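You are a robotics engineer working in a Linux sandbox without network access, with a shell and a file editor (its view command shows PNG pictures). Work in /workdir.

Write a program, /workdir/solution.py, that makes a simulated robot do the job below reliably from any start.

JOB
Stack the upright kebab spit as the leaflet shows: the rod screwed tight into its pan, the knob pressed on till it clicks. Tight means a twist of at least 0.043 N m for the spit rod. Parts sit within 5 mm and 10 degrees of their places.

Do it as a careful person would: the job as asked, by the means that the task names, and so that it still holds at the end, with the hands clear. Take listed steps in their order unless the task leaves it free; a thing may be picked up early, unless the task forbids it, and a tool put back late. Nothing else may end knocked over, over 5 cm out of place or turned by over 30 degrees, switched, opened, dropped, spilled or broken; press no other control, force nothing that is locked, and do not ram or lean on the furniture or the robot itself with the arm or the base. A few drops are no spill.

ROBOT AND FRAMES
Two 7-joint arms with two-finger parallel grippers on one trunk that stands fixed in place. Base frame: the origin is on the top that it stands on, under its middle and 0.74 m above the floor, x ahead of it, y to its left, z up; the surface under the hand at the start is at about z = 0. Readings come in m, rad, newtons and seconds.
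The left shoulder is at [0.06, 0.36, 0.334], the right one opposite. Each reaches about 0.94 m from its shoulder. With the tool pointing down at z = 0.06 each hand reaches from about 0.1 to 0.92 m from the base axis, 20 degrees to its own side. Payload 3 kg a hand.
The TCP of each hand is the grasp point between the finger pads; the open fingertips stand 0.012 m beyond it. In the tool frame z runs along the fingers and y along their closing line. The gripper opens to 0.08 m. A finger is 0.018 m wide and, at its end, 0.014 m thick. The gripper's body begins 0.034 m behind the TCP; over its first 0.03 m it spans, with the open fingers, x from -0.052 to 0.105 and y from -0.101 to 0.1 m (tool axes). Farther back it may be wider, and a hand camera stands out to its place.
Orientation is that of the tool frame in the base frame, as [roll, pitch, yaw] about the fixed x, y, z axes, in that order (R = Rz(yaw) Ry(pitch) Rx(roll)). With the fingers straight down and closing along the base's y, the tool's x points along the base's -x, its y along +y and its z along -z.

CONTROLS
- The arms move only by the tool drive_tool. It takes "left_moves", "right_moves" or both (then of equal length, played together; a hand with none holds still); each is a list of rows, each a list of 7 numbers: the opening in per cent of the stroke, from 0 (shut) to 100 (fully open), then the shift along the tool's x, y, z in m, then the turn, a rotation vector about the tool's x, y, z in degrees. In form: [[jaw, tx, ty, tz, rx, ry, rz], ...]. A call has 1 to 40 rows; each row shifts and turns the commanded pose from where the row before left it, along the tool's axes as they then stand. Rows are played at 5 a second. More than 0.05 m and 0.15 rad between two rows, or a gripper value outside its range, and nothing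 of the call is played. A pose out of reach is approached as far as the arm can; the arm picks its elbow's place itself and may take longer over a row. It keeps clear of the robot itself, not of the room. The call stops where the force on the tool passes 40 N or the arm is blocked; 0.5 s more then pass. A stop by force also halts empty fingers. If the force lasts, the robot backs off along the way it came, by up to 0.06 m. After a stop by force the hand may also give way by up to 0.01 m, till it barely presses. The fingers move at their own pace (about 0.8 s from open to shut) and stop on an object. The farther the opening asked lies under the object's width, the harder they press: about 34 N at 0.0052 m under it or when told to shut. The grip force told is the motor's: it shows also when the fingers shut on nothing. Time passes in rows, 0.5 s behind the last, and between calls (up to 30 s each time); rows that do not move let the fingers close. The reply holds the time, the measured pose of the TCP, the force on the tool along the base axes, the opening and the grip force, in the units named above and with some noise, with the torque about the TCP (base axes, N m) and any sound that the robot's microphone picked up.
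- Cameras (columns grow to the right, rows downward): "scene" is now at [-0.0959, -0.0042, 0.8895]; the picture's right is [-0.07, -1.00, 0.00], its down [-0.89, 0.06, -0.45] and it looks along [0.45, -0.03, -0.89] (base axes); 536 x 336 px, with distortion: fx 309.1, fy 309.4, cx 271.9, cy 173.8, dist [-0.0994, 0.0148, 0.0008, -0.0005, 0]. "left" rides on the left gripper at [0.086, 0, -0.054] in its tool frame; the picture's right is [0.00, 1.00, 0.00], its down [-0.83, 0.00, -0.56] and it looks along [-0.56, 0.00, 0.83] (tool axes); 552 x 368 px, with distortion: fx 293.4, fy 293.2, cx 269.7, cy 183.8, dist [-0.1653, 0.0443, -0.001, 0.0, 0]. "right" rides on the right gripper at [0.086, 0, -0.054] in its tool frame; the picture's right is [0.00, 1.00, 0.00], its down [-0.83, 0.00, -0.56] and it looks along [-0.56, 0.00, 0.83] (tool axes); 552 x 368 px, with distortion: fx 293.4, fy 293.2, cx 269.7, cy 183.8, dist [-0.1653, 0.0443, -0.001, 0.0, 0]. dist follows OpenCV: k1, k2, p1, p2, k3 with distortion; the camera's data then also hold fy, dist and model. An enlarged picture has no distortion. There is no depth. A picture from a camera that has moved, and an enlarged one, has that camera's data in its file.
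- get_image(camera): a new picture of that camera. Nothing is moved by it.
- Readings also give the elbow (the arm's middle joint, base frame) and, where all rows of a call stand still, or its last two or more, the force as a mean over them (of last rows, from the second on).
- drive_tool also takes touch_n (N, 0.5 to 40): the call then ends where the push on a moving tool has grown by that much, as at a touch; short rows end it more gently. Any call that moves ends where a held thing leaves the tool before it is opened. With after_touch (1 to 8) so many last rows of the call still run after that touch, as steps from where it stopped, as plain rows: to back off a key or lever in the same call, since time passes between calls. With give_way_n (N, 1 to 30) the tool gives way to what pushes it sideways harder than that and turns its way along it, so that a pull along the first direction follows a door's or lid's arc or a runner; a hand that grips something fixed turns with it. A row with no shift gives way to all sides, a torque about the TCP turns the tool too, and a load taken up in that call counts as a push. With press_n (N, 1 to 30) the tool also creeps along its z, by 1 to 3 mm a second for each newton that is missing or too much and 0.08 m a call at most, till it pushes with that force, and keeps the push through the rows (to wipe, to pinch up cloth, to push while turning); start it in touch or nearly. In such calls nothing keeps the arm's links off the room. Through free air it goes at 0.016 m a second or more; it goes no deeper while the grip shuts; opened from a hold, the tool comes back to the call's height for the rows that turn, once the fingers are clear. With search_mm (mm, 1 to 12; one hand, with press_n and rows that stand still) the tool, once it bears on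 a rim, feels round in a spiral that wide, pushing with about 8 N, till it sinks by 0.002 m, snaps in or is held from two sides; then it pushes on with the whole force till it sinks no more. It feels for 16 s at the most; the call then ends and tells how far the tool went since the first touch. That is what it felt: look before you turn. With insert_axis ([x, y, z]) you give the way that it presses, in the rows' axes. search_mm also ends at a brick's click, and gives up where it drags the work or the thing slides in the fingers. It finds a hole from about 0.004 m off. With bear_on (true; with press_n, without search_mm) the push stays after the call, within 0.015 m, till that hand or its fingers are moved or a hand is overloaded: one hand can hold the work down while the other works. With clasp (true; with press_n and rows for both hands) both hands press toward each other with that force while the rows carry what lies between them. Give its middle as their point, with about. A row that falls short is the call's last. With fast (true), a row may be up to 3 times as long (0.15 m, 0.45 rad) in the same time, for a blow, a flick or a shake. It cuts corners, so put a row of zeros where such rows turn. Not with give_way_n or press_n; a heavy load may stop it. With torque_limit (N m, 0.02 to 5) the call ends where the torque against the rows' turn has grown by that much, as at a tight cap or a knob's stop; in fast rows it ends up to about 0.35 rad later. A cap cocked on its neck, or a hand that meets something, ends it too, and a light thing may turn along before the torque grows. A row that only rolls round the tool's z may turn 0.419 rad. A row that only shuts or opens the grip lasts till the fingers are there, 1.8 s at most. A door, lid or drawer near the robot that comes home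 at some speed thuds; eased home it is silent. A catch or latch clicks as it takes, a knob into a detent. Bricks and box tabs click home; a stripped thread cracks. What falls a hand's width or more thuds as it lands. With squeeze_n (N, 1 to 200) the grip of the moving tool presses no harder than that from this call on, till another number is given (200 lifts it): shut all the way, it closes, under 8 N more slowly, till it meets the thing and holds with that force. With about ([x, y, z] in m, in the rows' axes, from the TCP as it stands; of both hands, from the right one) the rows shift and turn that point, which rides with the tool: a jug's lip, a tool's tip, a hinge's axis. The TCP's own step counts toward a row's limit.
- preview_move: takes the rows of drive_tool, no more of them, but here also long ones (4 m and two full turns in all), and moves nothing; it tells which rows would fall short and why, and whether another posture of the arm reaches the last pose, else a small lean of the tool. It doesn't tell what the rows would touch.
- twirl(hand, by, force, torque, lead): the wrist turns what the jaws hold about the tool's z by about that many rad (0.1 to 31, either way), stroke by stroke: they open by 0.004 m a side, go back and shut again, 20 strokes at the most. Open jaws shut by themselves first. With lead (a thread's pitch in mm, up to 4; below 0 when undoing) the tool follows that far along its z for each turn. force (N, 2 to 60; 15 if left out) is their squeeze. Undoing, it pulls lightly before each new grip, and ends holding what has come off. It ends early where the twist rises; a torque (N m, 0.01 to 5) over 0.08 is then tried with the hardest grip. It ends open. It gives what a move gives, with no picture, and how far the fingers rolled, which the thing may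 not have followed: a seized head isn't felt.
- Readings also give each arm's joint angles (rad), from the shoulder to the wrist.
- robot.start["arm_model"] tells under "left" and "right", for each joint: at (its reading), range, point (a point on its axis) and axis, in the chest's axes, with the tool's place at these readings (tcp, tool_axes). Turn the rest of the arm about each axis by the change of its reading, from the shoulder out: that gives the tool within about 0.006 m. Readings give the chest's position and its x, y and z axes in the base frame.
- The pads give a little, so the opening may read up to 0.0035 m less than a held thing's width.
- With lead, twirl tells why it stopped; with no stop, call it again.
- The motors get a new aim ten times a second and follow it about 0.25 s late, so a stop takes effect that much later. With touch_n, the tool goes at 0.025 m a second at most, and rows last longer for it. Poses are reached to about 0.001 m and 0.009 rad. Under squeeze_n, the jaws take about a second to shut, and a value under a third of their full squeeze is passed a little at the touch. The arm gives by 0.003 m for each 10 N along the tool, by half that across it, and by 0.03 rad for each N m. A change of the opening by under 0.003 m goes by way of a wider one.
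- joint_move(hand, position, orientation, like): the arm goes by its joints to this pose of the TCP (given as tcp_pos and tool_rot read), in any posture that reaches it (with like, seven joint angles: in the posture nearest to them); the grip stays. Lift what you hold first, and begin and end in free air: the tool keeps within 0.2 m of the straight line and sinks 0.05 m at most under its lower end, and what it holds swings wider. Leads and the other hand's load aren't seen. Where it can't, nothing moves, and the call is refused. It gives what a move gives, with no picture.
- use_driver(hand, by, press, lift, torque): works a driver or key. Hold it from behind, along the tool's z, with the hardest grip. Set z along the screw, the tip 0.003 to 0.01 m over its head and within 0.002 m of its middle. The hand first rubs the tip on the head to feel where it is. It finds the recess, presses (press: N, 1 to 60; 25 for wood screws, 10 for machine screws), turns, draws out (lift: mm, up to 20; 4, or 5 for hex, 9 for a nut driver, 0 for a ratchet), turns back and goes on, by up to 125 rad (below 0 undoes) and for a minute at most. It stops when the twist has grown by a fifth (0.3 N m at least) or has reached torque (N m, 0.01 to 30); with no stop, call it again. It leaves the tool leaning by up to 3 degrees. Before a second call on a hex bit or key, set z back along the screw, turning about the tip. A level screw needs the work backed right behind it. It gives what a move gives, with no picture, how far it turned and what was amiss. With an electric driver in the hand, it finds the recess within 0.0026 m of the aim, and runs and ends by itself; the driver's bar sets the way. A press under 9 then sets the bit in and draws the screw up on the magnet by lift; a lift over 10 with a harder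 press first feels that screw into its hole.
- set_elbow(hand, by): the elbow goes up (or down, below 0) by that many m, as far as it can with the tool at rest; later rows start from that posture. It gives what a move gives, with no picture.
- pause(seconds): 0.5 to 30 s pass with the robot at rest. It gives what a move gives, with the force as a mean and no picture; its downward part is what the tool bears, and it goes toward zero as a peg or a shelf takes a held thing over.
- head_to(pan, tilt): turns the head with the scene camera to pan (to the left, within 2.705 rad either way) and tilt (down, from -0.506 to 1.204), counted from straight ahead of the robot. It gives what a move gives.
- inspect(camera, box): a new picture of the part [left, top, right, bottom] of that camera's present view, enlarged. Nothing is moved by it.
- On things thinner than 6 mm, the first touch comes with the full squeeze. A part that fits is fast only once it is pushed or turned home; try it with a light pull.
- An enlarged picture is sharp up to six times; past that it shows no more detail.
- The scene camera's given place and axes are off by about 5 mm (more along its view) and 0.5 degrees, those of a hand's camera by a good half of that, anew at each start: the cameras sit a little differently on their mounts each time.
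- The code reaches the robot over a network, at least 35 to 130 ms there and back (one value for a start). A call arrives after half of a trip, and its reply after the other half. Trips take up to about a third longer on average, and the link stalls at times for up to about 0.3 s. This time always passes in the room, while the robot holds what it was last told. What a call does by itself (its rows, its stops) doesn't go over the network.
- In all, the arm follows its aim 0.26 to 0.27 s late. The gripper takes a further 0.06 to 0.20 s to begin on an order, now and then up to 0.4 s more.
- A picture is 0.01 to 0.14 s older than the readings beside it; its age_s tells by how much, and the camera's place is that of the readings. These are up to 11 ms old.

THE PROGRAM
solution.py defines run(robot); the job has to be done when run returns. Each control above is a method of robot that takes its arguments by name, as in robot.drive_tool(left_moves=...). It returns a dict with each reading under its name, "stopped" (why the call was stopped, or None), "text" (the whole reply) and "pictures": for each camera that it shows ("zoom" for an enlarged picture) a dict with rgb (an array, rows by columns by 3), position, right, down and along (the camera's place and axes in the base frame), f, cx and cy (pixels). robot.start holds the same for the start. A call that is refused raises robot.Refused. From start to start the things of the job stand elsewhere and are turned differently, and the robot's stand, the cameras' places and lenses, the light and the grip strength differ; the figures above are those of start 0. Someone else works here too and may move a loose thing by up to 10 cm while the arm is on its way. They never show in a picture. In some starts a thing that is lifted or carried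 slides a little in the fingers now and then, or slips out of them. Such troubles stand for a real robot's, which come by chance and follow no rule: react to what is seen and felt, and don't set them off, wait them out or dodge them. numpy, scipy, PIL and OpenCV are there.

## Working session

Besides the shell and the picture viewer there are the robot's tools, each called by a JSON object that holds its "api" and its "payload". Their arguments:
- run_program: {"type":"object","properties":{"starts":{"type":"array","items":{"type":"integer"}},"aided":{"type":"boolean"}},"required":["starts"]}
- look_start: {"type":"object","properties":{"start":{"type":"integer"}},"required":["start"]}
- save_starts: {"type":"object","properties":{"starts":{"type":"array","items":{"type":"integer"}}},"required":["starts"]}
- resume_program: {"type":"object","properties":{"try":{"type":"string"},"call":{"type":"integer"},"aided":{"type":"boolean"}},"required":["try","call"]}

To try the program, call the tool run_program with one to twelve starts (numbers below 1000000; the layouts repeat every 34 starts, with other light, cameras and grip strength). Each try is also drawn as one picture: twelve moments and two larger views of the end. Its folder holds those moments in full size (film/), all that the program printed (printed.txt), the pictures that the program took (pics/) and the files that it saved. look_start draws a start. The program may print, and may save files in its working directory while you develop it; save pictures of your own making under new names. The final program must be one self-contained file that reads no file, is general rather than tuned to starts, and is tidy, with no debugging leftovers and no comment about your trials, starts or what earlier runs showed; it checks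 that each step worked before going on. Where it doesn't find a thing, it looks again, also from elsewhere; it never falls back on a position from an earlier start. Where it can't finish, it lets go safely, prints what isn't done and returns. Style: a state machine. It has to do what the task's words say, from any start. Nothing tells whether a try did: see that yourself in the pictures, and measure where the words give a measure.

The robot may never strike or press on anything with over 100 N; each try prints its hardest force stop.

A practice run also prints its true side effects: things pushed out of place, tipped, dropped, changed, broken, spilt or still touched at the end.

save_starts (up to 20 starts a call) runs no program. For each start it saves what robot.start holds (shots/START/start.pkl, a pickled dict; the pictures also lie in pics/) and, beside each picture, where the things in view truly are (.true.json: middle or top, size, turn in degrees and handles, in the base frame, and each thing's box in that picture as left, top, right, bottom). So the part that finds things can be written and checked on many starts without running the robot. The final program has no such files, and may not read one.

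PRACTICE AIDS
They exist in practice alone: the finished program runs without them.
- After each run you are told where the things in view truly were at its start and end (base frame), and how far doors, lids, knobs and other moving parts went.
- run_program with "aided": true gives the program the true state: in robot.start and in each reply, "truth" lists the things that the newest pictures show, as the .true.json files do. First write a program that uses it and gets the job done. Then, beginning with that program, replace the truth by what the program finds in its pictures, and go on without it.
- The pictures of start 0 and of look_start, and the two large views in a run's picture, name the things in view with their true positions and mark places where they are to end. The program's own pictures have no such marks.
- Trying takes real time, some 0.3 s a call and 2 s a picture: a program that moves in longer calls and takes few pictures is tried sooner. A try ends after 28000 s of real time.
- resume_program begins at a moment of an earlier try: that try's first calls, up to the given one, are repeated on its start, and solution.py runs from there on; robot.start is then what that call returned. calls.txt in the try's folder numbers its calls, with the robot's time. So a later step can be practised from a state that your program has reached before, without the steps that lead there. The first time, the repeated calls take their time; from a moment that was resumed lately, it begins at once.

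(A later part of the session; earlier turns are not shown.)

```bash
cd /workdir && cat src/a_head.py src/f_job.py
```

```text
"""Stack the kebab spit: screw the rod into its pan, thread the slices on it, click the knob on."""
import contextlib
import itertools
import math
import re
from dataclasses import dataclass

import cv2
import numpy as np
from scipy.ndimage import gaussian_filter1d, uniform_filter1d
from scipy.optimize import least_squares
from scipy.spatial.transform import Rotation

UP = np.array([0.0, 0.0, 1.0])

# The leaflet's steps after the pan, and each thing's radius and height.
STEPS = ("rod", "onion", "patty", "tomato", "patty", "zucchini", "patty", "lemon", "knob")
SHAPES = {"onion": (0.028, 0.014), "patty": (0.028, 0.018), "tomato": (0.027, 0.012), "zucchini": (0.024, 0.013),
          "lemon": (0.025, 0.012), "knob": (0.013, 0.03), "rod": (0.004, 0.138), "pan": (0.088, 0.02),
          "holder": (0.036, 0.04)}
SLICES = ("onion", "patty", "tomato", "zucchini", "lemon")
BOARD_TOP = 0.008
HUB_TOP = 0.02
ROD_FOOT_IN_HOLDER, ROD_FOOT_LOOSE, ROD_FOOT_TIGHT = 0.006, 0.015, 0.009
SPIT_SHOULDER = 0.13
SPIT_TOP = ROD_FOOT_TIGHT + SHAPES["rod"][1]
KNOB_FOOT_HOME = 0.13


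class Retry(Exception):
    """A step did not work. The state machine goes on from the state given, or else from its recovery."""

    def __init__(self, reason, state=None):
        super().__init__(reason)
        self.state = state


# ---------------------------------------------------------------- geometry

def turn(axis, angle):
    """Rotation matrices about x, y or z for an array of angles."""
    angle = np.asarray(angle, float)
    i = "xyz".index(axis)
    j, k = (i + 1) % 3, (i + 2) % 3
    m = np.zeros(angle.shape + (3, 3))
    m[..., i, i] = 1
    m[..., j, j] = m[..., k, k] = np.cos(angle)
    m[..., k, j] = np.sin(angle)
    m[..., j, k] = -np.sin(angle)
    return m


def apply(m, v):
    return np.einsum("...ij,...j->...i", m, v)


def transposed(m):
    return np.swapaxes(m, -1, -2)


def unit(v):
    return v / (np.linalg.norm(v, axis=-1, keepdims=True) + 1e-12)


def angle_between(a, b):
    return math.acos(float(np.clip(unit(a) @ unit(b), -1, 1)))


def swing(a, b):
    """The smallest rotation that takes direction a to direction b."""
    return Rotation.from_rotvec(unit(np.cross(a, b)) * angle_between(a, b)).as_matrix()


def pointing_down(yaw, lean=0.0):
    """Tool rotation with the hand camera looking towards yaw and the fingers leaning that way too."""
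    return turn("z", yaw) @ np.diag([-1.0, 1.0, -1.0]) @ turn("y", -np.asarray(lean))


@dataclass(eq=False)
class Part:
    """A thing: its middle and its axes, of which z runs from its foot to its top."""
    kind: str
    centre: np.ndarray
    frame: np.ndarray

    @classmethod
    def standing(cls, kind, place, foot=0.0, yaw=0.0):
        return cls(kind, np.array([place[0], place[1], foot + SHAPES[kind][1] / 2]), turn("z", yaw))

    @property
    def axis(self):
        return self.frame[:, 2]

    @property
    def radius(self):
        return SHAPES[self.kind][0]

    @property
    def height(self):
        return SHAPES[self.kind][1]

    @property
    def fallen(self):
        return bool(self.axis[2] < 0.5)

    @property
    def swings(self):
        """Whether it is stood up by letting it swing between the fingers."""
        return self.kind == "rod" and self.fallen

    @property
    def heading(self):
        """The direction that the top leans to, seen from above."""
        return math.atan2(self.axis[1], self.axis[0])

    def at(self, height):
        """The point on the axis that far above the foot."""
        return self.centre + self.axis * (height - self.height / 2)

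    def abreast(self, point):
        """The point on the axis that is nearest to this one."""
        return self.centre + self.axis * ((point - self.centre) @ self.axis)

    def place(self, points):
        """Where points lie that are given in the thing's own axes, from the middle of its foot."""
        return self.at(0) + points @ self.frame.T

    def distance(self, other):
        """How far the other thing is, seen from above."""
        return math.dist(self.centre[:2], other.centre[:2])

    def moved(self, change):
        return Part(self.kind, self.centre + change[:3], Rotation.from_rotvec(change[3:6]).as_matrix() @ self.frame)

    def swung(self, pivot, axis):
        """The thing turned about the pivot till it has that axis."""
        spin = swing(self.axis, axis)
        return Part(self.kind, pivot + spin @ (self.centre - pivot), spin @ self.frame)

    def into(self, position, rotation):
        return Part(self.kind, rotation.T @ (self.centre - position), rotation.T @ self.frame)

    def out_of(self, position, rotation):
        return Part(self.kind, position + rotation @ self.centre, rotation @ self.frame)

    def post(self):
        """An upright cylinder (x, y, radius, top) round the thing."""
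        level = math.hypot(*self.axis[:2])
        return (*self.centre[:2], self.radius + level * self.height / 2,
                self.centre[2] + abs(self.axis[2]) * self.height / 2 + level * self.radius)

    def balls(self):
        count = math.ceil(self.height / max(self.radius, 0.012))
        return [(*self.at(self.height * (i + 0.5) / count), self.radius + 0.003) for i in range(count)]


# ---------------------------------------------------------------- the job

PAD = 0.005
PINCH = dict.fromkeys(SLICES, 0.01) | {"knob": 0.014, "rod": 0.107}
SQUEEZE = dict.fromkeys(SLICES, 15) | {"knob": 200, "rod": 200}
PLAY = 0.016
HOVER = 0.07
YAWS = np.radians(np.arange(0, 360, 10))
LEANS, FALLEN_LEANS = (0, -9, 9, -18, 18, -27, 27, -38), (-48, -56, -64)
HINGE_SQUEEZE = 2
NUDGES = 0.0013 * np.array([(0, 0), (-1, 0), (1, 0), (0, 1), (0, -1), (-2, 0), (2, 0),
                            (1.2, 1.4), (-1.2, -1.4), (1.2, -1.4), (-1.2, 1.4)])
LOOSE_KINDS = SLICES + ("knob", "holder")
SEARCH_PLACES = [(0.25, 0.45), (0.5, 0.42), (0.45, 0.15), (0.17, 0.12), (0.17, -0.14), (0.48, -0.2), (0.3, -0.38)]
SNUG_TORQUE, TIGHT_TORQUE = 0.07, 0.08
THREAD_TURNS = 6
TROUBLES_PER_STEP = 10


def grid(*ranges):
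    return [a.ravel() for a in np.meshgrid(*ranges)]


@dataclass
class Grasp:
    """The tool's pose for taking a part, and the posture to start from."""
    part: Part
    position: np.ndarray
    rotation: np.ndarray
    above: np.ndarray
    cost: float


class Job:
    """The state machine. Each state is a method that returns the next one."""

    def __init__(self, robot):
        self.link = Link(robot)
        self.arms = [Arm(self.link, "left"), Arm(self.link, "right")]
        self.scene_cast = colour_cast(robot.start["pictures"]["scene"])
        self.random = np.random.default_rng(0)
        self.room, self.pan = Room(), None
        self.things, self.rejected = [], []
        self.step = self.troubles = 0
        self.part = None          # the thing that is to be taken next
        self.views = []           # the pictures of it so far
        self.held = None          # the thing in the fingers, in the tool's axes
        self.last_grasp = None
        self.way_out = None       # where the hand came down from
        self.released = False     # this step's thing has left the fingers and may be on the spit
        self.turned = 0.0
        self.clicked = False

    def run(self):
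        state = self.withdraw
        while state:
            try:
                state = state()
            except Retry as trouble:
                print(f"{self.kind}: {trouble}")
                self.troubles += 1
                state = (trouble.state or self.recover) if self.troubles <= TROUBLES_PER_STEP else self.give_up

    # ---- what stands where

    @property
    def kind(self):
        return STEPS[min(self.step, len(STEPS) - 1)]

    @property
    def stack_top(self):
        return HUB_TOP + sum(SHAPES[kind][1] for kind in STEPS[:self.step] if kind in SLICES)

    def spit_posts(self):
        if self.pan is None or not (self.step or self.released):
            return []
        stack = self.stack_top + 0.018 * self.released * (self.kind in SLICES)
        return [(*self.pan.centre[:2], 0.03, stack), (*self.pan.centre[:2], 0.013, SPIT_TOP + 0.015)]

    def hides(self, eye, points):
        """Which points the leaflet, a wall or the spit hides from the eye."""
        hidden = self.room.hides(eye, points)
        for x, y, radius, top in self.spit_posts():
            for height in np.arange(points[..., 2].max(), min(top + 0.005, eye[2]), 0.01):
                rays = points + (eye - points) * (height - points[..., 2:]) / (eye[2] - points[..., 2:])
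                hidden |= np.linalg.norm(rays[..., :2] - (x, y), axis=-1) < radius + 0.008
        return hidden

    def see(self, views, area=WORK_AREA, least=0.4):
        """(score, thing) for what lies on the table. The rod is in its holder, or else where it fell on its way."""
        found = find_things(views, self.hides, LOOSE_KINDS, area, least)
        if self.kind == "rod":
            found += [(score, Part.standing("rod", thing.centre, ROD_FOOT_IN_HOLDER))
                      for score, thing in found if thing.kind == "holder"]
            if self.last_grasp:
                way = np.array([self.last_grasp.position[:2], self.pan.centre[:2]])
                score, rod = Map(views, way.min(0) - 0.2, way.max(0) + 0.2, 0.014, self.hides).fallen_rod()
                found += [(1 + score, rod)] * (score > 0.7)
        return sorted(found, key=lambda f: -f[0])

    def note(self, found):
        """Takes what was found as the things on the table, each of them once."""
        self.things = []
        for _, thing in sorted(found, key=lambda f: -f[0]):
            if all(thing.distance(other) > 0.03 or (thing.kind == "rod") != (other.kind == "rod") for other in self.things):
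                self.things.append(thing)

    def replace_part(self, part):
        self.things = [thing for thing in self.things if thing is not self.part] + [part] * (part is not None)
        self.part = part

    def ground(self, part, points):
        """How high the ground is under points round a part. What does not show the table's colour counts as a board."""
        heights = np.zeros(points.shape[:-1])
        if self.views:
            flat = (points * [1, 1, 0]).reshape(len(points), -1, 3)
            pixels = [view.project(flat) for view in self.views]
            table = [view.paint("table", view.sample(p)) * view.inside(p) for view, p in zip(self.views, pixels)]
            heights = BOARD_TOP * (np.max(table, 0) < 0.5).reshape(heights.shape)
        for x, y, radius, top in [thing.post() for thing in self.things if thing is not part]:
            heights = np.maximum(heights, top * (np.linalg.norm(points[..., :2] - (x, y), axis=-1) < radius + 0.003))
        from_pan = np.linalg.norm(points[..., :2] - self.pan.centre[:2], axis=-1)
        return np.maximum(heights, HUB_TOP * ((from_pan < 0.032) | (np.abs(from_pan - 0.081) < 0.01)))

    # ---- moving about

    def planner(self, arm, without=None, spit=True, other_posture=REST):
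        other = self.arms[arm is self.arms[0]]
        posts = [thing.post() for thing in self.things + [self.pan] if thing and thing is not without]
        return Planner(arm.chain, self.room, posts + self.spit_posts() * spit,
                       other.chain.balls(other_posture, FINGER_BALLS)[:2])

    def variety(self):
        """Extra costs by the tool's yaw, so that a new try comes from a new side."""
        return 2 * min(self.troubles, 2) * (1 + np.cos(YAWS - self.random.uniform(0, 2 * np.pi)))

    def travel(self, arm, goal):
        if np.abs(arm.posture - goal).max() < 0.03:
            return
        load = self.held.balls() if self.held and arm is self.arm else []
        planner = self.planner(arm, other_posture=self.arms[arm is self.arms[0]].posture)
        legs = planner.path(arm.posture, goal, FINGER_BALLS + load)
        if legs is None:
            raise Retry(f"there is no clear path for the {arm.name} arm")
        for leg in legs:
            stopped = arm.go(leg)
            if stopped:
                raise Retry(stopped)

    def take_over(self, arm):
        """Makes this arm the working one and sends the other one to rest."""
        self.travel(self.arms[arm is self.arms[0]], REST)
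        self.arm = arm

    def park(self):
        self.travel(self.arm, REST)
        self.take_over(self.arm)

    def rise(self):
        """Goes back up the way that the hand came down."""
        place, self.way_out = self.way_out, None
        stopped = place is not None and self.arm.move(place)
        if stopped:
            raise Retry(stopped)

    def view_posture(self, arm, point, distance, earlier=()):
        """A posture for looking at a point from another side than the earlier views, or None."""
        leans = np.radians([0, -15, -30, 15])
        yaws, leans = grid(YAWS, leans)
        rotations = pointing_down(yaws, leans)
        place, gaze = arm.camera()
        positions = point - rotations @ (place + distance * gaze)
        costs = np.maximum(-3 * leans, 9 * leans) + np.resize(self.variety(), len(yaws))
        for view in earlier:
            costs += 12 * np.maximum(0.75 - np.linalg.norm(rotations @ gaze - unit(point - view.position), axis=1), 0)
        for _, _, q in self.planner(arm).postures(positions, rotations, costs, arm.posture, FINGER_BALLS):
            return q
        return None

    def face(self, point, distance, earlier=()):
        q = self.view_posture(self.arm, point, distance, earlier)
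        if q is None:
            raise Retry("there is no posture to look from")
        self.travel(self.arm, q)

    # ---- measuring

    def measure_pan(self):
        """Finds the pan anew with the working hand's camera."""
        view = self.arm.look(self.pan.centre, 0.11)
        bare = ("silhouette", "line") if self.step == 0 else ("silhouette",)
        pan = fit_pan(view, self.pan, bare)
        if pan is None:
            raise Retry("the pan is not where it was")
        self.pan = pan

    def measure_part(self):
        """Takes one more picture of the part and fits it to all of them."""
        self.views.append(self.arm.look(self.part.centre, 0.08 if self.kind == "rod" else 0.055))
        part, support = fit_loose(self.views, self.part)
        needed = (0.45 if self.kind == "knob" else 0.55) - 0.02 * self.troubles
        if support.mean() < needed or support.min() < 0.6 * needed:
            self.rejected.append(self.part)
            raise Retry("it is not where it seemed to be")
        self.replace_part(part)

    def measure_held(self, reach=0.02):
        part = self.held.out_of(*self.arm.pose)
        if self.kind == "rod":
            part = fit_held_rod(self.arm.look(part.at(0), 0.045), part, reach)
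        else:
            part = fit_held(self.arm.look(part.centre, 0.04), part)
        if part is None:
            raise Retry("it does not show in the fingers as it should")
        self.held = part.into(*self.arm.pose)

    # ---- planning grasps and deliveries
< truncated lines 375-460 >
..."the fingers did not close on it")
        self.held = part.into(*self.arm.pose)
        self.held.centre[1] = 0

    def hover_on_spit(self, part):
        """Brings a hand straight above a thing on the pan's axis. Returns the grasp and the thing, placed anew."""
        self.views = []
        arm, plan = self.best_grasp(part, on_spit=True, loyalty=2)
        if plan is None:
            raise Retry("neither hand can reach it on the spit")
        self.take_over(arm)
        self.hover(plan)
        before = self.pan.centre
        self.measure_pan()
        return plan, part.moved(np.append(self.pan.centre - before, np.zeros(3)))

    @property
    def foot_height(self):
        return self.held.out_of(*self.arm.pose).at(0)[2]

    def lower_to(self, height, aside=(0, 0), **options):
        """Brings the held thing upright over the pan's middle with its foot at that height. Tells if it was stopped."""
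        rotation = self.arm.pose[1]
        if angle_between(rotation @ self.held.axis, UP) > math.radians(1):
            rotation = swing(rotation @ self.held.axis, UP) @ rotation
        across = rotation[:2, 1] @ [[0, -1], [1, 0]], rotation[:2, 1]
        foot = np.append(self.pan.centre[:2] + np.dot(aside, across), height)
        stopped = self.arm.move(foot - rotation @ self.held.at(0), rotation, **options)
        if not self.arm.holds(self.held):
            raise Retry("it slipped from the fingers")
        return stopped

    def sink_to(self, height, aside):
        """Lowers the held thing gently, going on after a mere graze. Tells if it was held up."""
        before = np.inf
        while self.lower_to(height, aside, step=0.002, touch_n=3):
            if self.foot_height > before - 0.0005:
                return True
            before = self.foot_height
        return False

    def feel_in(self, heights, deep_enough):
        """Lowers the held thing by those heights. Where it catches, tries a little to each side; returns which."""
        wide = 1
        for nudge in NUDGES:
            self.lower_to(heights[0], wide * nudge, touch_n=5)
            for height in heights[1:]:
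                if self.sink_to(height, wide * nudge):
                    break
            caught = self.foot_height
            if caught < deep_enough:
                return wide * nudge
            if not nudge.any() and self.kind in SLICES and caught > SPIT_TOP - 0.005:
                wide = 2.5
            heights = [caught + 0.004] + [height for height in heights if height < caught]
            self.arm.shift(UP * 0.004)
        raise Retry("it does not go in")

    def let_go(self):
        self.arm.open(2 * self.held.radius + PLAY)
        self.held, self.released = None, True
        self.way_out = self.arm.pose[0] * [1, 1, 0] + UP * self.way_out[2]
        self.rise()

    def next_step(self):
        self.step, self.troubles, self.released, self.rejected = self.step + 1, 0, False, []
        return self.choose if self.step < len(STEPS) else self.finish

    # ---- states

    def withdraw(self):
        """Draws each hand straight to its own side, clear of the window beside the table."""
        for arm in self.arms[::-1]:
            x, y, z = arm.pose[0]
            if y > arm.chain.shoulder[1]:
                arm.move(np.array([x, max(arm.chain.shoulder[1], y - 0.25), z + 0.05]))
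        return self.survey

    def survey(self):
        """Looks over the table with the head's camera."""
        self.park()
        self.link.call("head_to", pan=0.0, tilt=1.15)
        whole = View(self.link.call("get_image", camera="scene")["pictures"]["scene"], self.scene_cast)
        tiles = [View(self.link.call("inspect", camera="scene", box=box)["pictures"]["zoom"], self.scene_cast)
                 for box in tile_boxes(whole)]
        if self.pan is None:
            self.room = read_room(whole)
        for _, pan in find_things(tiles, self.room.hides, ["pan"])[:1]:
            if self.pan is None or pan.distance(self.pan) > 0.02:
                self.pan = pan
        self.note(self.see(tiles))
        return self.choose

    def search(self):
        """Sweeps the table with the hands' cameras for what the head's camera does not show."""
        found, pans = [], []
        for x, y in SEARCH_PLACES:
            arm = self.arms[y < 0]
            q = self.view_posture(arm, np.array([x, y, 0.0]), 0.36)
            if q is not None:
                self.take_over(arm)
                self.travel(arm, q)
                views = [arm.look()]
                found += self.see(views)
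                pans += [] if self.pan else find_things(views, self.hides, ["pan"])
        self.pan = max(pans, key=lambda f: f[0])[1] if pans else self.pan
        self.note(found)
        self.rejected = []
        if self.pan is None or not any(thing.kind == self.kind for thing in self.things):
            raise Retry("it is nowhere to be seen")
        return self.choose

    def choose(self):
        """Decides what to do next from what is known."""
        if self.held:
            return self.carry
        if self.released:
            return self.verify
        wanted = [thing for thing in self.things
                  if thing.kind == self.kind and all(thing.distance(other) > 0.025 for other in self.rejected)]
        if self.pan is None or not wanted:
            return self.search
        if not all(arm.calibrated for arm in self.arms):
            return self.calibrate
        self.part, self.views = wanted[0], []
        self.take_over(self.best_grasp(self.part)[0])
        return self.examine

    def calibrate(self):
        """Finds how a hand's camera sits on its mount, from four pictures of the pan."""
        self.take_over(next(arm for arm in self.arms[::-1] if not arm.calibrated))
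        views = []
        for distance in (0.26, 0.15, 0.21, 0.18):
            self.face(self.pan.at(HUB_TOP), distance, views)
            views.append(self.arm.look(self.pan.centre, 0.12))
        pan, support = fit(views, self.pan, FLAT, WIDEST, mount_spread=[0.003] * 3 + [0.005] * 3)
        if support.min() < 0.45:
            raise Retry("the pictures of the pan do not agree")
        self.pan, self.arm.mount_error, self.arm.calibrated = pan, views[0].mount_error, True
        return self.choose

    def examine(self):
        """Looks at the part from two sides, to be sure of its kind and to find its pose."""
        distance = 0.22 if self.kind == "rod" else 0.18
        self.face(self.part.centre, distance)
        self.views = [self.arm.look(self.part.centre, 0.1)]
        area = self.part.centre[:2] + np.array([[-0.16], [0.16]])
        seen = [thing for _, thing in self.see(self.views, area, 0.25)]
        self.things = [next((s for s in seen if s.kind == thing.kind and s.distance(thing) < 0.04), thing)
                       if thing is not self.part else thing for thing in self.things]
        same = [s for s in seen if s.kind == self.kind and s.fallen == self.part.fallen and s.distance(self.part) < 0.045]
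        if not same:
            self.rejected.append(self.part)
            raise Retry("it is not where it seemed to be")
        self.replace_part(same[0])
        self.face(self.part.centre, distance, self.views)
        self.measure_part()
        return self.grasp

    def grasp(self):
        arm, plan = self.best_grasp(self.part, loyalty=4)
        if plan is None:
            self.rejected.append(self.part)
            raise Retry("neither hand can take it")
        if arm is not self.arm:
            self.take_over(arm)
            self.views = self.views[-1:]
        self.hover(plan)
        self.measure_part()
        self.close_on(plan, self.part)
        self.last_grasp = plan
        self.replace_part(None)
        return self.raise_rod if plan.part.swings else self.lift

    def lift(self):
        self.rise()
        return self.carry

    def raise_rod(self):
        """Lifts the lightly pinched end of the fallen rod, so that the rod swings down and hangs from the fingers."""
        self.arm.move(self.way_out, step=0.005)
        self.arm.shut(SQUEEZE["rod"])
        self.held = self.held.swung(self.held.abreast(np.zeros(3)), self.arm.pose[1].T @ UP)
        return self.carry

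    def carry(self):
        """Brings the held thing over the pan, and measures both."""
        plan = self.plan_delivery(self.arm, self.held)
        if plan is None:
            raise Retry("there is no way to bring it over the pan")
        self.travel(self.arm, plan[1])
        if not self.arm.holds(self.held):
            raise Retry("it slipped from the fingers")
        self.way_out = self.arm.pose[0]
        self.measure_pan()
        self.measure_held()
        return {"rod": self.seat_rod, "knob": self.set_knob}.get(self.kind, self.thread_slice)

    def seat_rod(self):
        """Feels for the hub's top beside the hole, sights the thread again and sets it into the hole."""
        beside = (0, 0.012)
        if not (self.lower_to(HUB_TOP + 0.008, beside, touch_n=3)
                or self.lower_to(HUB_TOP - 0.012, beside, step=0.002, touch_n=3)):
            raise Retry("it does not meet the pan's hub")
        self.held.centre += self.held.axis * (HUB_TOP - self.foot_height)
        self.arm.shift(UP * 0.004)
        self.measure_held(0.012)
        pan, (support,) = fit([self.arm.look(self.pan.at(HUB_TOP), 0.03)], self.pan, FLAT, NARROW, sorts=("line", "hole"))
        if support < 0.35:
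            raise Retry("the pan's hole is not where it was")
        self.pan = pan
        self.feel_in([HUB_TOP + 0.003, ROD_FOOT_LOOSE - 0.004], HUB_TOP - 0.003)
        self.way_out = self.arm.pose[0] + UP * HOVER
        self.let_go()
        return self.screw_rod

    def screw_rod(self):
        """Takes the rod again from straight above and turns it in till it is tight."""
        self.close_on(*self.hover_on_spit(Part.standing("rod", self.pan.centre, ROD_FOOT_LOOSE)))
        arm, rod, self.held = self.arm, self.held, None
        for _ in range(8):
            reply = self.link.call("twirl", hand=arm.name, by=12, force=15, torque=SNUG_TORQUE, lead=1.0)
            self.turned += float(reply["fingers rolled"])
            position, rotation = arm.pose
            arm.open(PLAY)
            arm.move(np.append(self.pan.centre[:2], max(position[2], 0.116)), swing(rotation[:, 2], -UP) @ rotation)
            if "twist" in (reply["stopped"] or ""):
                break
        arm.shut(200)
        tight = "torque grew" in (arm.drive([[0, 0, 0, 0, 0, 4]] * 6, torque_limit=TIGHT_TORQUE)["stopped"] or "")
        arm.open(2 * rod.radius + PLAY)
        hub = self.pan.at(HUB_TOP)
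        bared = find_thread(arm.look(hub, 0.03), hub, 0.005) is not None
        if tight and bared and self.turned < 2 * np.pi * (THREAD_TURNS - 1):
            self.link.call("twirl", hand=arm.name, by=-2 * np.pi, force=30)
            self.turned -= 2 * np.pi
            raise Retry("its thread binds before it is home")
        if not tight:
            raise Retry("it does not come tight")
        self.rise()
        return self.next_step()

    def thread_slice(self):
        """Lowers the slice over the spit's tip and shoulder as far as the hand can go, and lets it slide down."""
        aside = self.feel_in([SPIT_TOP + 0.005, SPIT_SHOULDER + 0.006, SPIT_SHOULDER - 0.008], SPIT_SHOULDER - 0.004)
        self.lower_to(self.delivery_heights(self.held)[0], aside, step=0.004, touch_n=6)
        before = self.pan
        self.measure_pan()
        if self.pan.distance(before) > 0.005:
            raise Retry("the pan has been moved")
        self.pan = before
        self.let_go()
        return self.verify

    def set_knob(self):
        """Sets the knob loosely over the spit's tip."""
        aside = self.feel_in([SPIT_TOP + 0.005, KNOB_FOOT_HOME + 0.008], KNOB_FOOT_HOME + 0.011)
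        self.sink_to(KNOB_FOOT_HOME + 0.003, aside)
        self.let_go()
        return self.verify

    def press_knob(self):
        """Presses the knob down with the shut fingertips till it clicks or sits firm at its full depth."""
        plan, knob = self.hover_on_spit(Part.standing("knob", self.pan.centre, KNOB_FOOT_HOME))
        home = knob.at(knob.height + FINGERTIP)
        self.arm.shut(SQUEEZE["knob"])
        self.arm.move(home + 0.012 * UP, plan.rotation, touch_n=3)
        self.link.sound = None
        for force in (4, 8, 14):
            pressed = self.arm.move(home - 0.006 * UP, plan.rotation, step=0.002, touch_n=force)
            if self.link.sound == "snap":
                break
        self.clicked = self.link.sound == "snap" or bool(pressed) and abs(self.arm.pose[0][2] - home[2]) < 0.0025
        self.rise()
        if not self.clicked:
            raise Retry("it does not click")
        return self.verify

    def verify(self):
        """Looks whether this step's thing sits in its place on the spit."""
        home = {"rod": ROD_FOOT_LOOSE, "knob": KNOB_FOOT_HOME}.get(self.kind, self.stack_top)
        self.face(self.pan.at(0.09), 0.22)
        self.measure_pan()
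        view = self.arm.look(self.pan.at((home + SPIT_TOP + 0.015) / 2), 0.07)
        part = fit_on_spit(view, self.kind, self.pan, home)
        if part is None:
            self.released = self.clicked = False
            raise Retry("it is not on the spit")
        if self.kind == "rod":
            return self.screw_rod
        if part.at(0)[2] > home + 0.006:
            self.close_on(*self.hover_on_spit(part))
            self.released = self.clicked = False
            raise Retry("it sits too high", self.set_knob if self.kind == "knob" else self.thread_slice)
        return self.press_knob if self.kind == "knob" and not self.clicked else self.next_step()

    def recover(self):
        """Gets the hand clear, keeping what it holds, and starts again from a look over the table."""
        if self.held and not self.arm.holds(self.held):
            self.held, self.released = None, True
        if not self.held and self.arm.jaw == 0:
            self.arm.open(2 * SHAPES[self.kind][0] + PLAY)
        if self.way_out is not None and self.arm.pose[0][2] < self.way_out[2] - 0.01:
            self.rise()
        self.way_out = None
        return self.survey

    def finish(self):
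        self.clear_hands()
        print("The spit is stacked.")

    def give_up(self):
        self.clear_hands()
        print("Not done:", ", ".join(STEPS[self.step:]))

    def clear_hands(self):
        """Puts a held thing back where it came from and sends the arms to rest, as far as that works."""
        with contextlib.suppress(Retry):
            self.recover()
            if self.held:
                self.travel(self.arm, self.last_grasp.above)
                self.way_out = self.arm.pose[0]
                self.arm.move(self.last_grasp.position, step=0.002, touch_n=3)
                self.let_go()
            self.park()


def run(robot):
    Job(robot).run()
```

```bash
cd /workdir && sed -n 212,312p src/f_job.py; cat src/c_plan.py
```

```text
        if self.kind == "rod":
            part = fit_held_rod(self.arm.look(part.at(0), 0.045), part, reach)
        else:
            part = fit_held(self.arm.look(part.centre, 0.04), part)
        if part is None:
            raise Retry("it does not show in the fingers as it should")
        self.held = part.into(*self.arm.pose)

    # ---- planning grasps and deliveries

    def delivery_heights(self, held):
        """How low the held thing's foot goes over the pan, and where it hovers before."""
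        if held.kind == "rod":
            return ROD_FOOT_LOOSE, HUB_TOP + 0.035
        if held.kind == "knob":
            return KNOB_FOOT_HOME, SPIT_TOP + 0.04
        room_under_palm = (PALM + held.at(0)[2]) / max(-held.axis[2], 0.3)
        return max(self.stack_top + 0.002, SPIT_TOP + 0.004 - room_under_palm), SPIT_TOP + 0.04

    def plan_delivery(self, arm, held):
        """(cost, posture) with the held thing upright over the pan and free to sink to its place, or None."""
        low, high = self.delivery_heights(held)
        rotations = pointing_down(YAWS) @ swing(held.axis, -UP)
        positions = np.append(self.pan.centre[:2], high) - rotations @ held.at(0)
        planner, drop = self.planner(arm, spit=False), UP * (high - low)
        for cost, _, q in planner.postures(positions, rotations, self.variety(), arm.posture, pull=0.1):
            if planner.follow(q, -drop) is not None:
                return cost, q
        for cost, _, q in planner.postures(positions - drop, rotations, self.variety(), arm.posture, pull=0.1):
            above = planner.follow(q, drop)
            if above is not None:
                return cost, above
        return None

    def grasp_poses(self, part, on_spit):
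        """Positions and rotations of the tool for pinching the part with the fingertips clear, and their costs."""
        if part.swings:
            leans, offsets, yaws = grid(0.0, (0, 0.007, -0.008), part.heading + np.array([0, np.pi]))
            rotations = pointing_down(yaws)
            positions = part.at(PINCH["rod"] + offsets[:, None]) - 0.003 * UP
        else:
            leans = (0,) if on_spit else FALLEN_LEANS if part.fallen else LEANS
            offsets = (0, -0.011, 0.011) if part.kind in SLICES else (0.0,)
            leans, offsets, yaws = grid(np.radians(leans), offsets, part.heading + YAWS)
            frames = swing(UP, part.axis) @ pointing_down(yaws)
            rotations = frames @ turn("y", -leans)
            positions = part.at(PINCH[part.kind]) + offsets[:, None] * frames[..., 0] - PAD * rotations[..., 2]
        across = np.outer((-1, 1), part.radius + np.array([0.005, 0.013, 0.022]))
        tips = positions[:, None] + np.stack(grid((-0.009, 0, 0.009), across, FINGERTIP), -1) @ transposed(rotations)
        lack = np.maximum(self.ground(part, tips) + 0.0015 - tips[..., 2], 0).max(1)
        positions += UP * np.minimum(lack, 0.0025)[:, None]
        costs = 5 * np.abs(leans) + 200 * np.abs(offsets) + 500 * lack + np.resize(self.variety(), len(yaws))
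        return positions, rotations, costs, leans

    def plan_grasp(self, arm, part, on_spit=False):
        """The best grasp that this arm can also deliver, or None."""
        positions, rotations, costs, leans = self.grasp_poses(part, on_spit)
        planner = self.planner(arm, without=part, spit=not on_spit)
        deliveries = {}
        for cost, k, q in itertools.islice(planner.postures(positions, rotations, costs, arm.posture, pull=0.1), 80):
            if leans[k] not in deliveries:
                carried = part.swung(part.abreast(positions[k]), UP) if part.swings else part
                deliveries[leans[k]] = self.plan_delivery(arm, carried.into(positions[k], rotations[k]))
            for way in (UP,) if part.kind == "rod" or on_spit else (-rotations[k, :, 2], UP):
                above = planner.follow(q, way * HOVER * (1 + part.swings)) if deliveries[leans[k]] else None
                if above is not None:
                    return Grasp(part, positions[k], rotations[k], above, cost + deliveries[leans[k]][0])
        return None

    def best_grasp(self, part, on_spit=False, loyalty=0.5):
        """The arm that can best take the part, and its grasp. Where neither can, the nearer arm and None."""
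        plans = [(arm, self.plan_grasp(arm, part, on_spit)) for arm in self.arms]
        return min(((arm, plan) for arm, plan in plans if plan), default=(self.arms[int(part.centre[1] < 0)], None),
                   key=lambda choice: choice[1].cost + loyalty * (choice[0] is not self.arm))

    # ---- handling

    def hover(self, plan):
        self.travel(self.arm, plan.above)
        self.arm.open(2 * plan.part.radius + PLAY)
        self.way_out = self.arm.pose[0]

    def close_on(self, plan, part):
        """Comes down on the part, which may lie a little aside of the plan's, and grips it."""
        position = plan.position + part.centre - plan.part.centre
        self.way_out = self.way_out + part.centre - plan.part.centre
        touched = (self.arm.move(position + 0.012 * unit(self.way_out - position), plan.rotation, touch_n=4)
                   or self.arm.move(position, plan.rotation, step=0.002, touch_n=3))
        if touched:
            if np.linalg.norm(self.arm.pose[0] - position) > 0.008:
                raise Retry("the fingers met something on their way down")
            self.arm.shift(UP * 0.001)
        self.arm.shut(HINGE_SQUEEZE if part.swings else SQUEEZE[part.kind])
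        if not self.arm.holds(part):
            raise Retry("the fingers did not close on it")
        self.held = part.into(*self.arm.pose)
        self.held.centre[1] = 0

    def hover_on_spit(self, part):
        """Brings a hand straight above a thing on the pan's axis. Returns the grasp and the thing, placed anew."""
        self.views = []
# ---------------------------------------------------------------- arms and room

UPPER_ARM = np.array([0.0825, 0.0, 0.316])
FOREARM = np.array([-0.0825, 0.0, 0.384])
WRIST_TO_TCP = np.array([-0.088, 0.0, 0.207])
REST = np.array([0.0, -0.55, 0.0, 1.5, 0.0, 1.3, 0.0])
STROKE = 0.08
FINGERTIP = 0.012
PALM = 0.034
COLUMN = 0.103

# Balls (x, y, z, radius) that cover each link, from the foot to the hand, in the link's own frame.
LINK_BALLS = [
    [(-0.09, 0, -0.28, 0.085), (-0.01, 0, -0.27, 0.08)],
    [(0, -0.074, 0, 0.056), (0, -0.03, 0, 0.058), (0, -0.03, -0.065, 0.058), (0, 0, -0.12, 0.058),
     (0, 0, -0.18, 0.058)],
    [(0, 0.03, 0, 0.058), (0, 0.074, 0, 0.056), (0, 0.03, 0.065, 0.058), (0, 0, 0.12, 0.058), (0, 0, 0.17, 0.058)],
    [(0, 0, 0.215, 0.058), (0.02, 0.015, 0.26, 0.058), (0.0825, 0.06, 0.316, 0.054), (0.0825, 0.02, 0.316, 0.056)],
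    [(0, -0.02, 0, 0.056), (0, -0.06, 0, 0.054), (-0.06, -0.015, 0.055, 0.058), (-0.0825, 0, 0.1, 0.058),
     (-0.0825, 0, 0.159, 0.056)],
    [(0, 0.04, -0.18, 0.048), (0, 0.075, -0.125, 0.04), (0, 0.088, -0.065, 0.04), (0, 0.035, 0, 0.054),
     (0, 0.08, 0, 0.052)],
    [(0, -0.01, 0, 0.05), (-0.088, 0, -0.035, 0.048), (-0.088, 0, 0.015, 0.048), (-0.04, 0, -0.02, 0.05)],
    [(0, 0, -0.135, 0.047), (0.088, 0, -0.064, 0.025), (0.055, 0, -0.09, 0.022), (-0.032, 0, -0.064, 0.022)]
    + [(0, y, z, r) for y in (-0.078, -0.04, 0, 0.04, 0.078) for z, r in ((-0.058, 0.025), (-0.088, 0.031))],
]
FLANGE_BALLS = [(0, -0.06, -0.125, 0.03), (-0.06, 0, -0.125, 0.03)]
FINGER_BALLS = [(0, y, z, 0.014) for y in (-0.047, 0, 0.047) for z in (0, -0.022)]
MAST_BALLS = np.array([(0, 0, 0.02, 0.06), (0.05, 0, 0.11, 0.035), (-0.05, 0, 0.11, 0.04), (-0.12, 0, 0.9, 0.11)]
                      + [(-0.13 * s, 0, 0.09 + 0.72 * s, 0.04) for s in np.linspace(0, 1, 15)])


class Chain:
    """Kinematics of one arm. Every method takes arrays of postures."""

    def __init__(self, model, chest):
        self.signs = np.where(np.arange(7) % 2, 1.0, np.sign(model["axis"][0][2]))
        self.shoulder = np.add(chest, model["point"][0])
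        self.low, self.high = np.array(model["range"]).T

    def frames(self, q):
        q = np.asarray(q, float) * self.signs
        rots = [np.broadcast_to(np.eye(3), q.shape[:-1] + (3, 3))]
        for i, axis in enumerate("zyzyzyz"):
            rots.append(rots[-1] @ turn(axis, q[..., i]))
        elbow = self.shoulder + rots[3] @ UPPER_ARM
        wrist = elbow + rots[4] @ FOREARM
        shoulder = np.broadcast_to(self.shoulder, elbow.shape)
        return [shoulder] * 4 + [elbow, wrist, wrist, wrist + rots[6] @ WRIST_TO_TCP], rots

    def pose(self, q):
        origins, rots = self.frames(q)
        return origins[7], rots[7]

    def balls(self, q, extra=()):
        """Centres, radii and link numbers of the arm's balls; the extra ones ride on the tool as link 8."""
        origins, rots = self.frames(q)
        groups = [np.reshape(g, (-1, 4)) for g in LINK_BALLS + [FLANGE_BALLS + list(extra)]]
        centres = [o[..., None, :] + g[:, :3] @ transposed(r)
                   for o, r, g in zip(origins + origins[7:], rots + rots[7:], groups)]
        links = np.repeat(np.arange(9), [len(g) for g in groups])
        return np.concatenate(centres, -2), np.concatenate(groups)[:, 3], links

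    def solve(self, position, rotation, q7, branch):
        """Postures for tool poses, given the last joint and one of four branches; NaN where there is none."""
        q7 = q7 * self.signs[6]
        r6 = rotation @ turn("z", -q7)
        wrist = position - self.shoulder - r6 @ WRIST_TO_TCP
        a, b = np.linalg.norm(UPPER_ARM), np.linalg.norm(FOREARM)
        straight = math.atan2(UPPER_ARM[0], UPPER_ARM[2]) - math.atan2(FOREARM[0], FOREARM[2])
        with np.errstate(invalid="ignore"):
            q4 = straight + np.arccos(((wrist ** 2).sum(-1) - a * a - b * b) / (2 * a * b))
            v4 = -(turn("y", -q4) @ UPPER_ARM + FOREARM)
            v6 = -apply(transposed(r6), wrist)
            q5 = np.arcsin(-v6[..., 1] / v4[..., 0])
        q5 = np.where(branch % 2, np.sign(q5) * np.pi - q5, q5)
        q6 = np.arctan2(v4[..., 0] * np.cos(q5), v4[..., 2]) - np.arctan2(v6[..., 0], v6[..., 2])
        q6 = (q6 + 1.5) % (2 * np.pi) - 1.5
        r3 = r6 @ turn("y", -q6) @ turn("z", -q5) @ turn("y", -q4)
        sign = np.where(branch // 2, -1.0, 1.0)
        q1 = np.arctan2(sign * r3[..., 1, 2], sign * r3[..., 0, 2])
        q2 = sign * np.arccos(np.clip(r3[..., 2, 2], -1, 1))
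        q3 = np.arctan2(sign * r3[..., 2, 1], -sign * r3[..., 2, 0])
        return np.stack(np.broadcast_arrays(q1, q2, q3, q4, q5, q6, q7), -1) * self.signs

    def slack(self, q):
        """How far the joints are from their ends and the elbow from being stretched."""
        return np.nan_to_num(np.minimum(np.minimum(q - self.low, self.high - q).min(-1), (q[..., 3] - 0.6) / 2), nan=-1)

    def nearest(self, position, rotation, q):
        """The posture for a tool pose that lies nearest to q, or None."""
        options = self.solve(position, rotation, q[6] + np.linspace(-0.6, 0.6, 81)[:, None], np.arange(4)).reshape(-1, 7)
        options = options[self.slack(options) > 0.04]
        if not len(options):
            return None
        return options[np.argmin(np.linalg.norm(options - q, axis=1) + 0.02 / self.slack(options))]


def ball_gap(centres, radii, other_centres, other_radii):
    """The least distance between two sets of balls."""
    squares = ((centres ** 2).sum(-1)[..., None] + (other_centres ** 2).sum(-1)[..., None, :]
               - 2 * centres @ transposed(other_centres))
    return (np.sqrt(np.maximum(squares, 0)) - radii[:, None] - other_radii).min((-1, -2))


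class Room:
    """What the arms have to keep clear of. The defaults are the narrowest room, for use before the survey."""
    SILL = 0.03
    LEAFLET_DEPTH, LEAFLET_HEIGHT = 0.2, 0.27
    LEAFLET_FACE = unit(np.array([-0.265, 0.0, 0.14]))

    def __init__(self, side_wall=0.52, back_wall=0.7, leaflet_front=0.47, leaflet_sides=(-0.3, 0.4)):
        self.side_wall, self.back_wall = side_wall, back_wall
        self.leaflet_front, self.leaflet_sides = leaflet_front, leaflet_sides

    def to_leaflet(self, x, y, z):
        ahead = x - self.leaflet_front
        return np.max([ahead * self.LEAFLET_FACE[0] + z * self.LEAFLET_FACE[2], z - self.LEAFLET_HEIGHT,
                       self.leaflet_sides[0] - y, y - self.leaflet_sides[1], ahead - self.LEAFLET_DEPTH], 0)

    def hides(self, eye, points):
        """Which points lie in or behind the leaflet or a wall."""
        rays = points + np.linspace(0, 0.3, 7)[:, None, None, None] * unit(eye - points)
        return ((self.to_leaflet(*np.moveaxis(rays, -1, 0)).min(0) < 0.004)
                | (points[..., 0] > self.back_wall) | (points[..., 1] > self.side_wall))

    def gap(self, centres, radii, links, posts):
        """The least distance from the arm's balls to the walls, the leaflet, the table and the posts on it."""
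        x, y, z = np.moveaxis(centres, -1, 0)
        sill = self.SILL * np.clip((z + radii - 0.1) / 0.05, 0, 1) * np.clip((0.32 - z + radii) / 0.05, 0, 1)
        gaps = [self.side_wall - sill - y, self.back_wall - sill - x, self.to_leaflet(x, y, z),
                z - np.where(links >= 7, 0.014, 0.06)]
        for px, py, radius, top in posts:
            gaps.append(np.hypot(np.maximum(np.hypot(x - px, y - py) - radius, 0), np.maximum(z - top, 0)))
        return np.where(links >= 3, np.min(gaps, 0) - radii, np.inf).min(-1)


class Planner:
    """Chooses postures and paths for one arm among upright posts (x, y, radius, top) and the other arm's balls."""
    TIGHT, ROOMY = 0.006, 0.03

    def __init__(self, chain, room, posts, other_balls):
        self.chain, self.room, self.posts = chain, room, posts
        self.fixed = (np.concatenate([other_balls[0], MAST_BALLS[:, :3]]),
                      np.concatenate([other_balls[1], MAST_BALLS[:, 3]]))
        self.random = np.random.default_rng(0)

    def gap(self, centres, radii, links):
        """The least distance from balls of this arm to the room, the mast, the other arm and both arms' columns."""
        moving = links >= 2
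        gaps = [self.room.gap(centres, radii, links, self.posts),
                ball_gap(centres[..., moving, :], radii[moving], *self.fixed) - 0.012]
        for side, first_link in ((1, 5), (-1, 3)):
            offset = centres - self.chain.shoulder * [1, side, 1]
            to_column = np.hypot(np.hypot(offset[..., 0], offset[..., 1]), np.maximum(offset[..., 2] + 0.03, 0))
            gaps.append((to_column - radii - COLUMN)[..., (links >= first_link) & (links < 8)].min(-1))
        return np.min(gaps, 0)

    def clearance(self, q, extra=()):
        centres, radii, links = self.chain.balls(q, extra)
        gap = self.gap(centres, radii, links)
        for outer, inner in ((links >= 6, links <= 2), (links == 5, links <= 1), (links >= 7, np.isin(links, (3, 4)))):
            own = ball_gap(centres[..., outer, :], radii[outer], centres[..., inner, :], radii[inner])
            gap = np.minimum(gap, 2 * (own - 0.012))
        return gap

    def postures(self, positions, rotations, costs, near, extra=(), pull=0.25):
        """Yields (cost, pose number, posture) for the tool poses given, the best first, one posture for each pose."""
        hand = np.array(LINK_BALLS[7] + FLANGE_BALLS + list(extra))
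        links = np.where(np.arange(len(hand)) < len(LINK_BALLS[7]), 7, 8)
        room = self.gap(positions[:, None] + hand[:, :3] @ transposed(rotations), hand[:, 3], links)
        number = np.flatnonzero((room > self.TIGHT) & np.isfinite(costs))
        q7 = np.arange(self.chain.low[6] + 0.1, self.chain.high[6] - 0.1, 0.1)
        q = self.chain.solve(positions[number, None, None], rotations[number, None, None], q7[:, None], np.arange(4))
        number, q = np.repeat(number, 4 * len(q7)), q.reshape(-1, 7)
        usable = self.chain.slack(q) > 0.06
        q, number = q[usable], number[usable]
        cost = (costs[number] + 0.1 / self.chain.slack(q) + 0.35 * q[:, 4] ** 2 + 0.2 * q[:, 2] ** 2
                + pull * np.linalg.norm(q - near, axis=1))
        order = np.argsort(cost + 0.02 / np.minimum(room[number], 0.06))
        seen = set()
        for first in range(0, len(order), 1000):
            batch = order[first:first + 1000]
            gap = self.clearance(q[batch], extra)
            batch, gap = batch[gap > self.TIGHT], gap[gap > self.TIGHT]
            total = cost[batch] + 0.02 / np.minimum(gap, 0.06)
            for i in np.argsort(total):
                if number[batch[i]] not in seen:
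                    seen.add(number[batch[i]])
                    yield total[i], number[batch[i]], q[batch[i]]

    def follow(self, q, shift, extra=()):
        """The posture that a straight shift of the tool leads to from q, or None if the way is not clear."""
        position, rotation = self.chain.pose(q)
        steps = math.ceil(np.linalg.norm(shift) / 0.015)
        for i in range(1, steps + 1):
            after = self.chain.nearest(position + shift * i / steps, rotation, q)
            if after is None or np.abs(after - q).max() > 0.3 or self.clearance(after, extra) < self.TIGHT:
                return None
            q = after
        return q

    def path(self, start, goal, extra=()):
        """Postures that lead from start to goal in straight joint moves, or None. Grows a tree from either end."""
        ends = np.array([start, goal])
        end_gaps = self.clearance(ends, extra) - 0.004

        def advance(a, b):
            q = np.linspace(a, b, 2 + int(np.abs(b - a).max() / 0.04))
            needed = (end_gaps + 0.03 * np.linalg.norm(q[:, None] - ends, axis=-1)).min(-1)
            blocked = np.flatnonzero(self.clearance(q, extra) < np.minimum(needed, self.ROOMY))
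            return q[blocked[0] * 2 // 3] if len(blocked) else b

        def grow(tree, aim):
            route = min(tree, key=lambda r: np.abs(r[-1] - aim).sum())
            tree.append(route + [advance(route[-1], aim)])
            return tree[-1]

        if advance(start, goal) is goal:
            return self.in_legs([start, goal])
        trees, routes = ([[start]], [[goal]]), []
        for i in range(900):
            aim = self.random.dirichlet([1, 1, 0.5]) @ [start, goal, REST]
            aim = np.clip(aim + self.random.normal(0, 0.2 + i / 900, 7), self.chain.low + 0.1, self.chain.high - 0.1)
            aim[3] = max(aim[3], 0.8)
            one = grow(trees[i % 2], aim)
            other = grow(trees[1 - i % 2], one[-1])
            if other[-1] is one[-1]:
                route = (one + other[-2::-1])[::-1 if i % 2 else 1]
                short = [route.pop(0)]
                while route:
                    far = next(k for k in reversed(range(len(route))) if not k or advance(short[-1], route[k]) is route[k])
                    short.append(route[far])
                    route = route[far + 1:]
                routes.append(short)
                if len(routes) >= 6:
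                    break
        if not routes:
            return None
        return self.in_legs(min(routes, key=lambda r: (np.linalg.norm(np.diff(r, axis=0), axis=1) + 0.3).sum()))

    def in_legs(self, route):
        """Cuts a route into legs along which the tool stays near a straight line."""
        legs = []
        for a, b in zip(route, route[1:]):
            places = self.chain.pose(np.linspace(a, b, 9))[0]
            bow = np.linalg.norm(places - np.linspace(places[0], places[-1], 9), axis=1).max()
            sink = min(places[0, 2], places[-1, 2]) - places[:, 2].min()
            split = bow > 0.08 or sink > 0.02 or np.abs(b - a).max() > 2.0
            legs += self.in_legs([a, (a + b) / 2, b]) if split else [b]
        return legs
```

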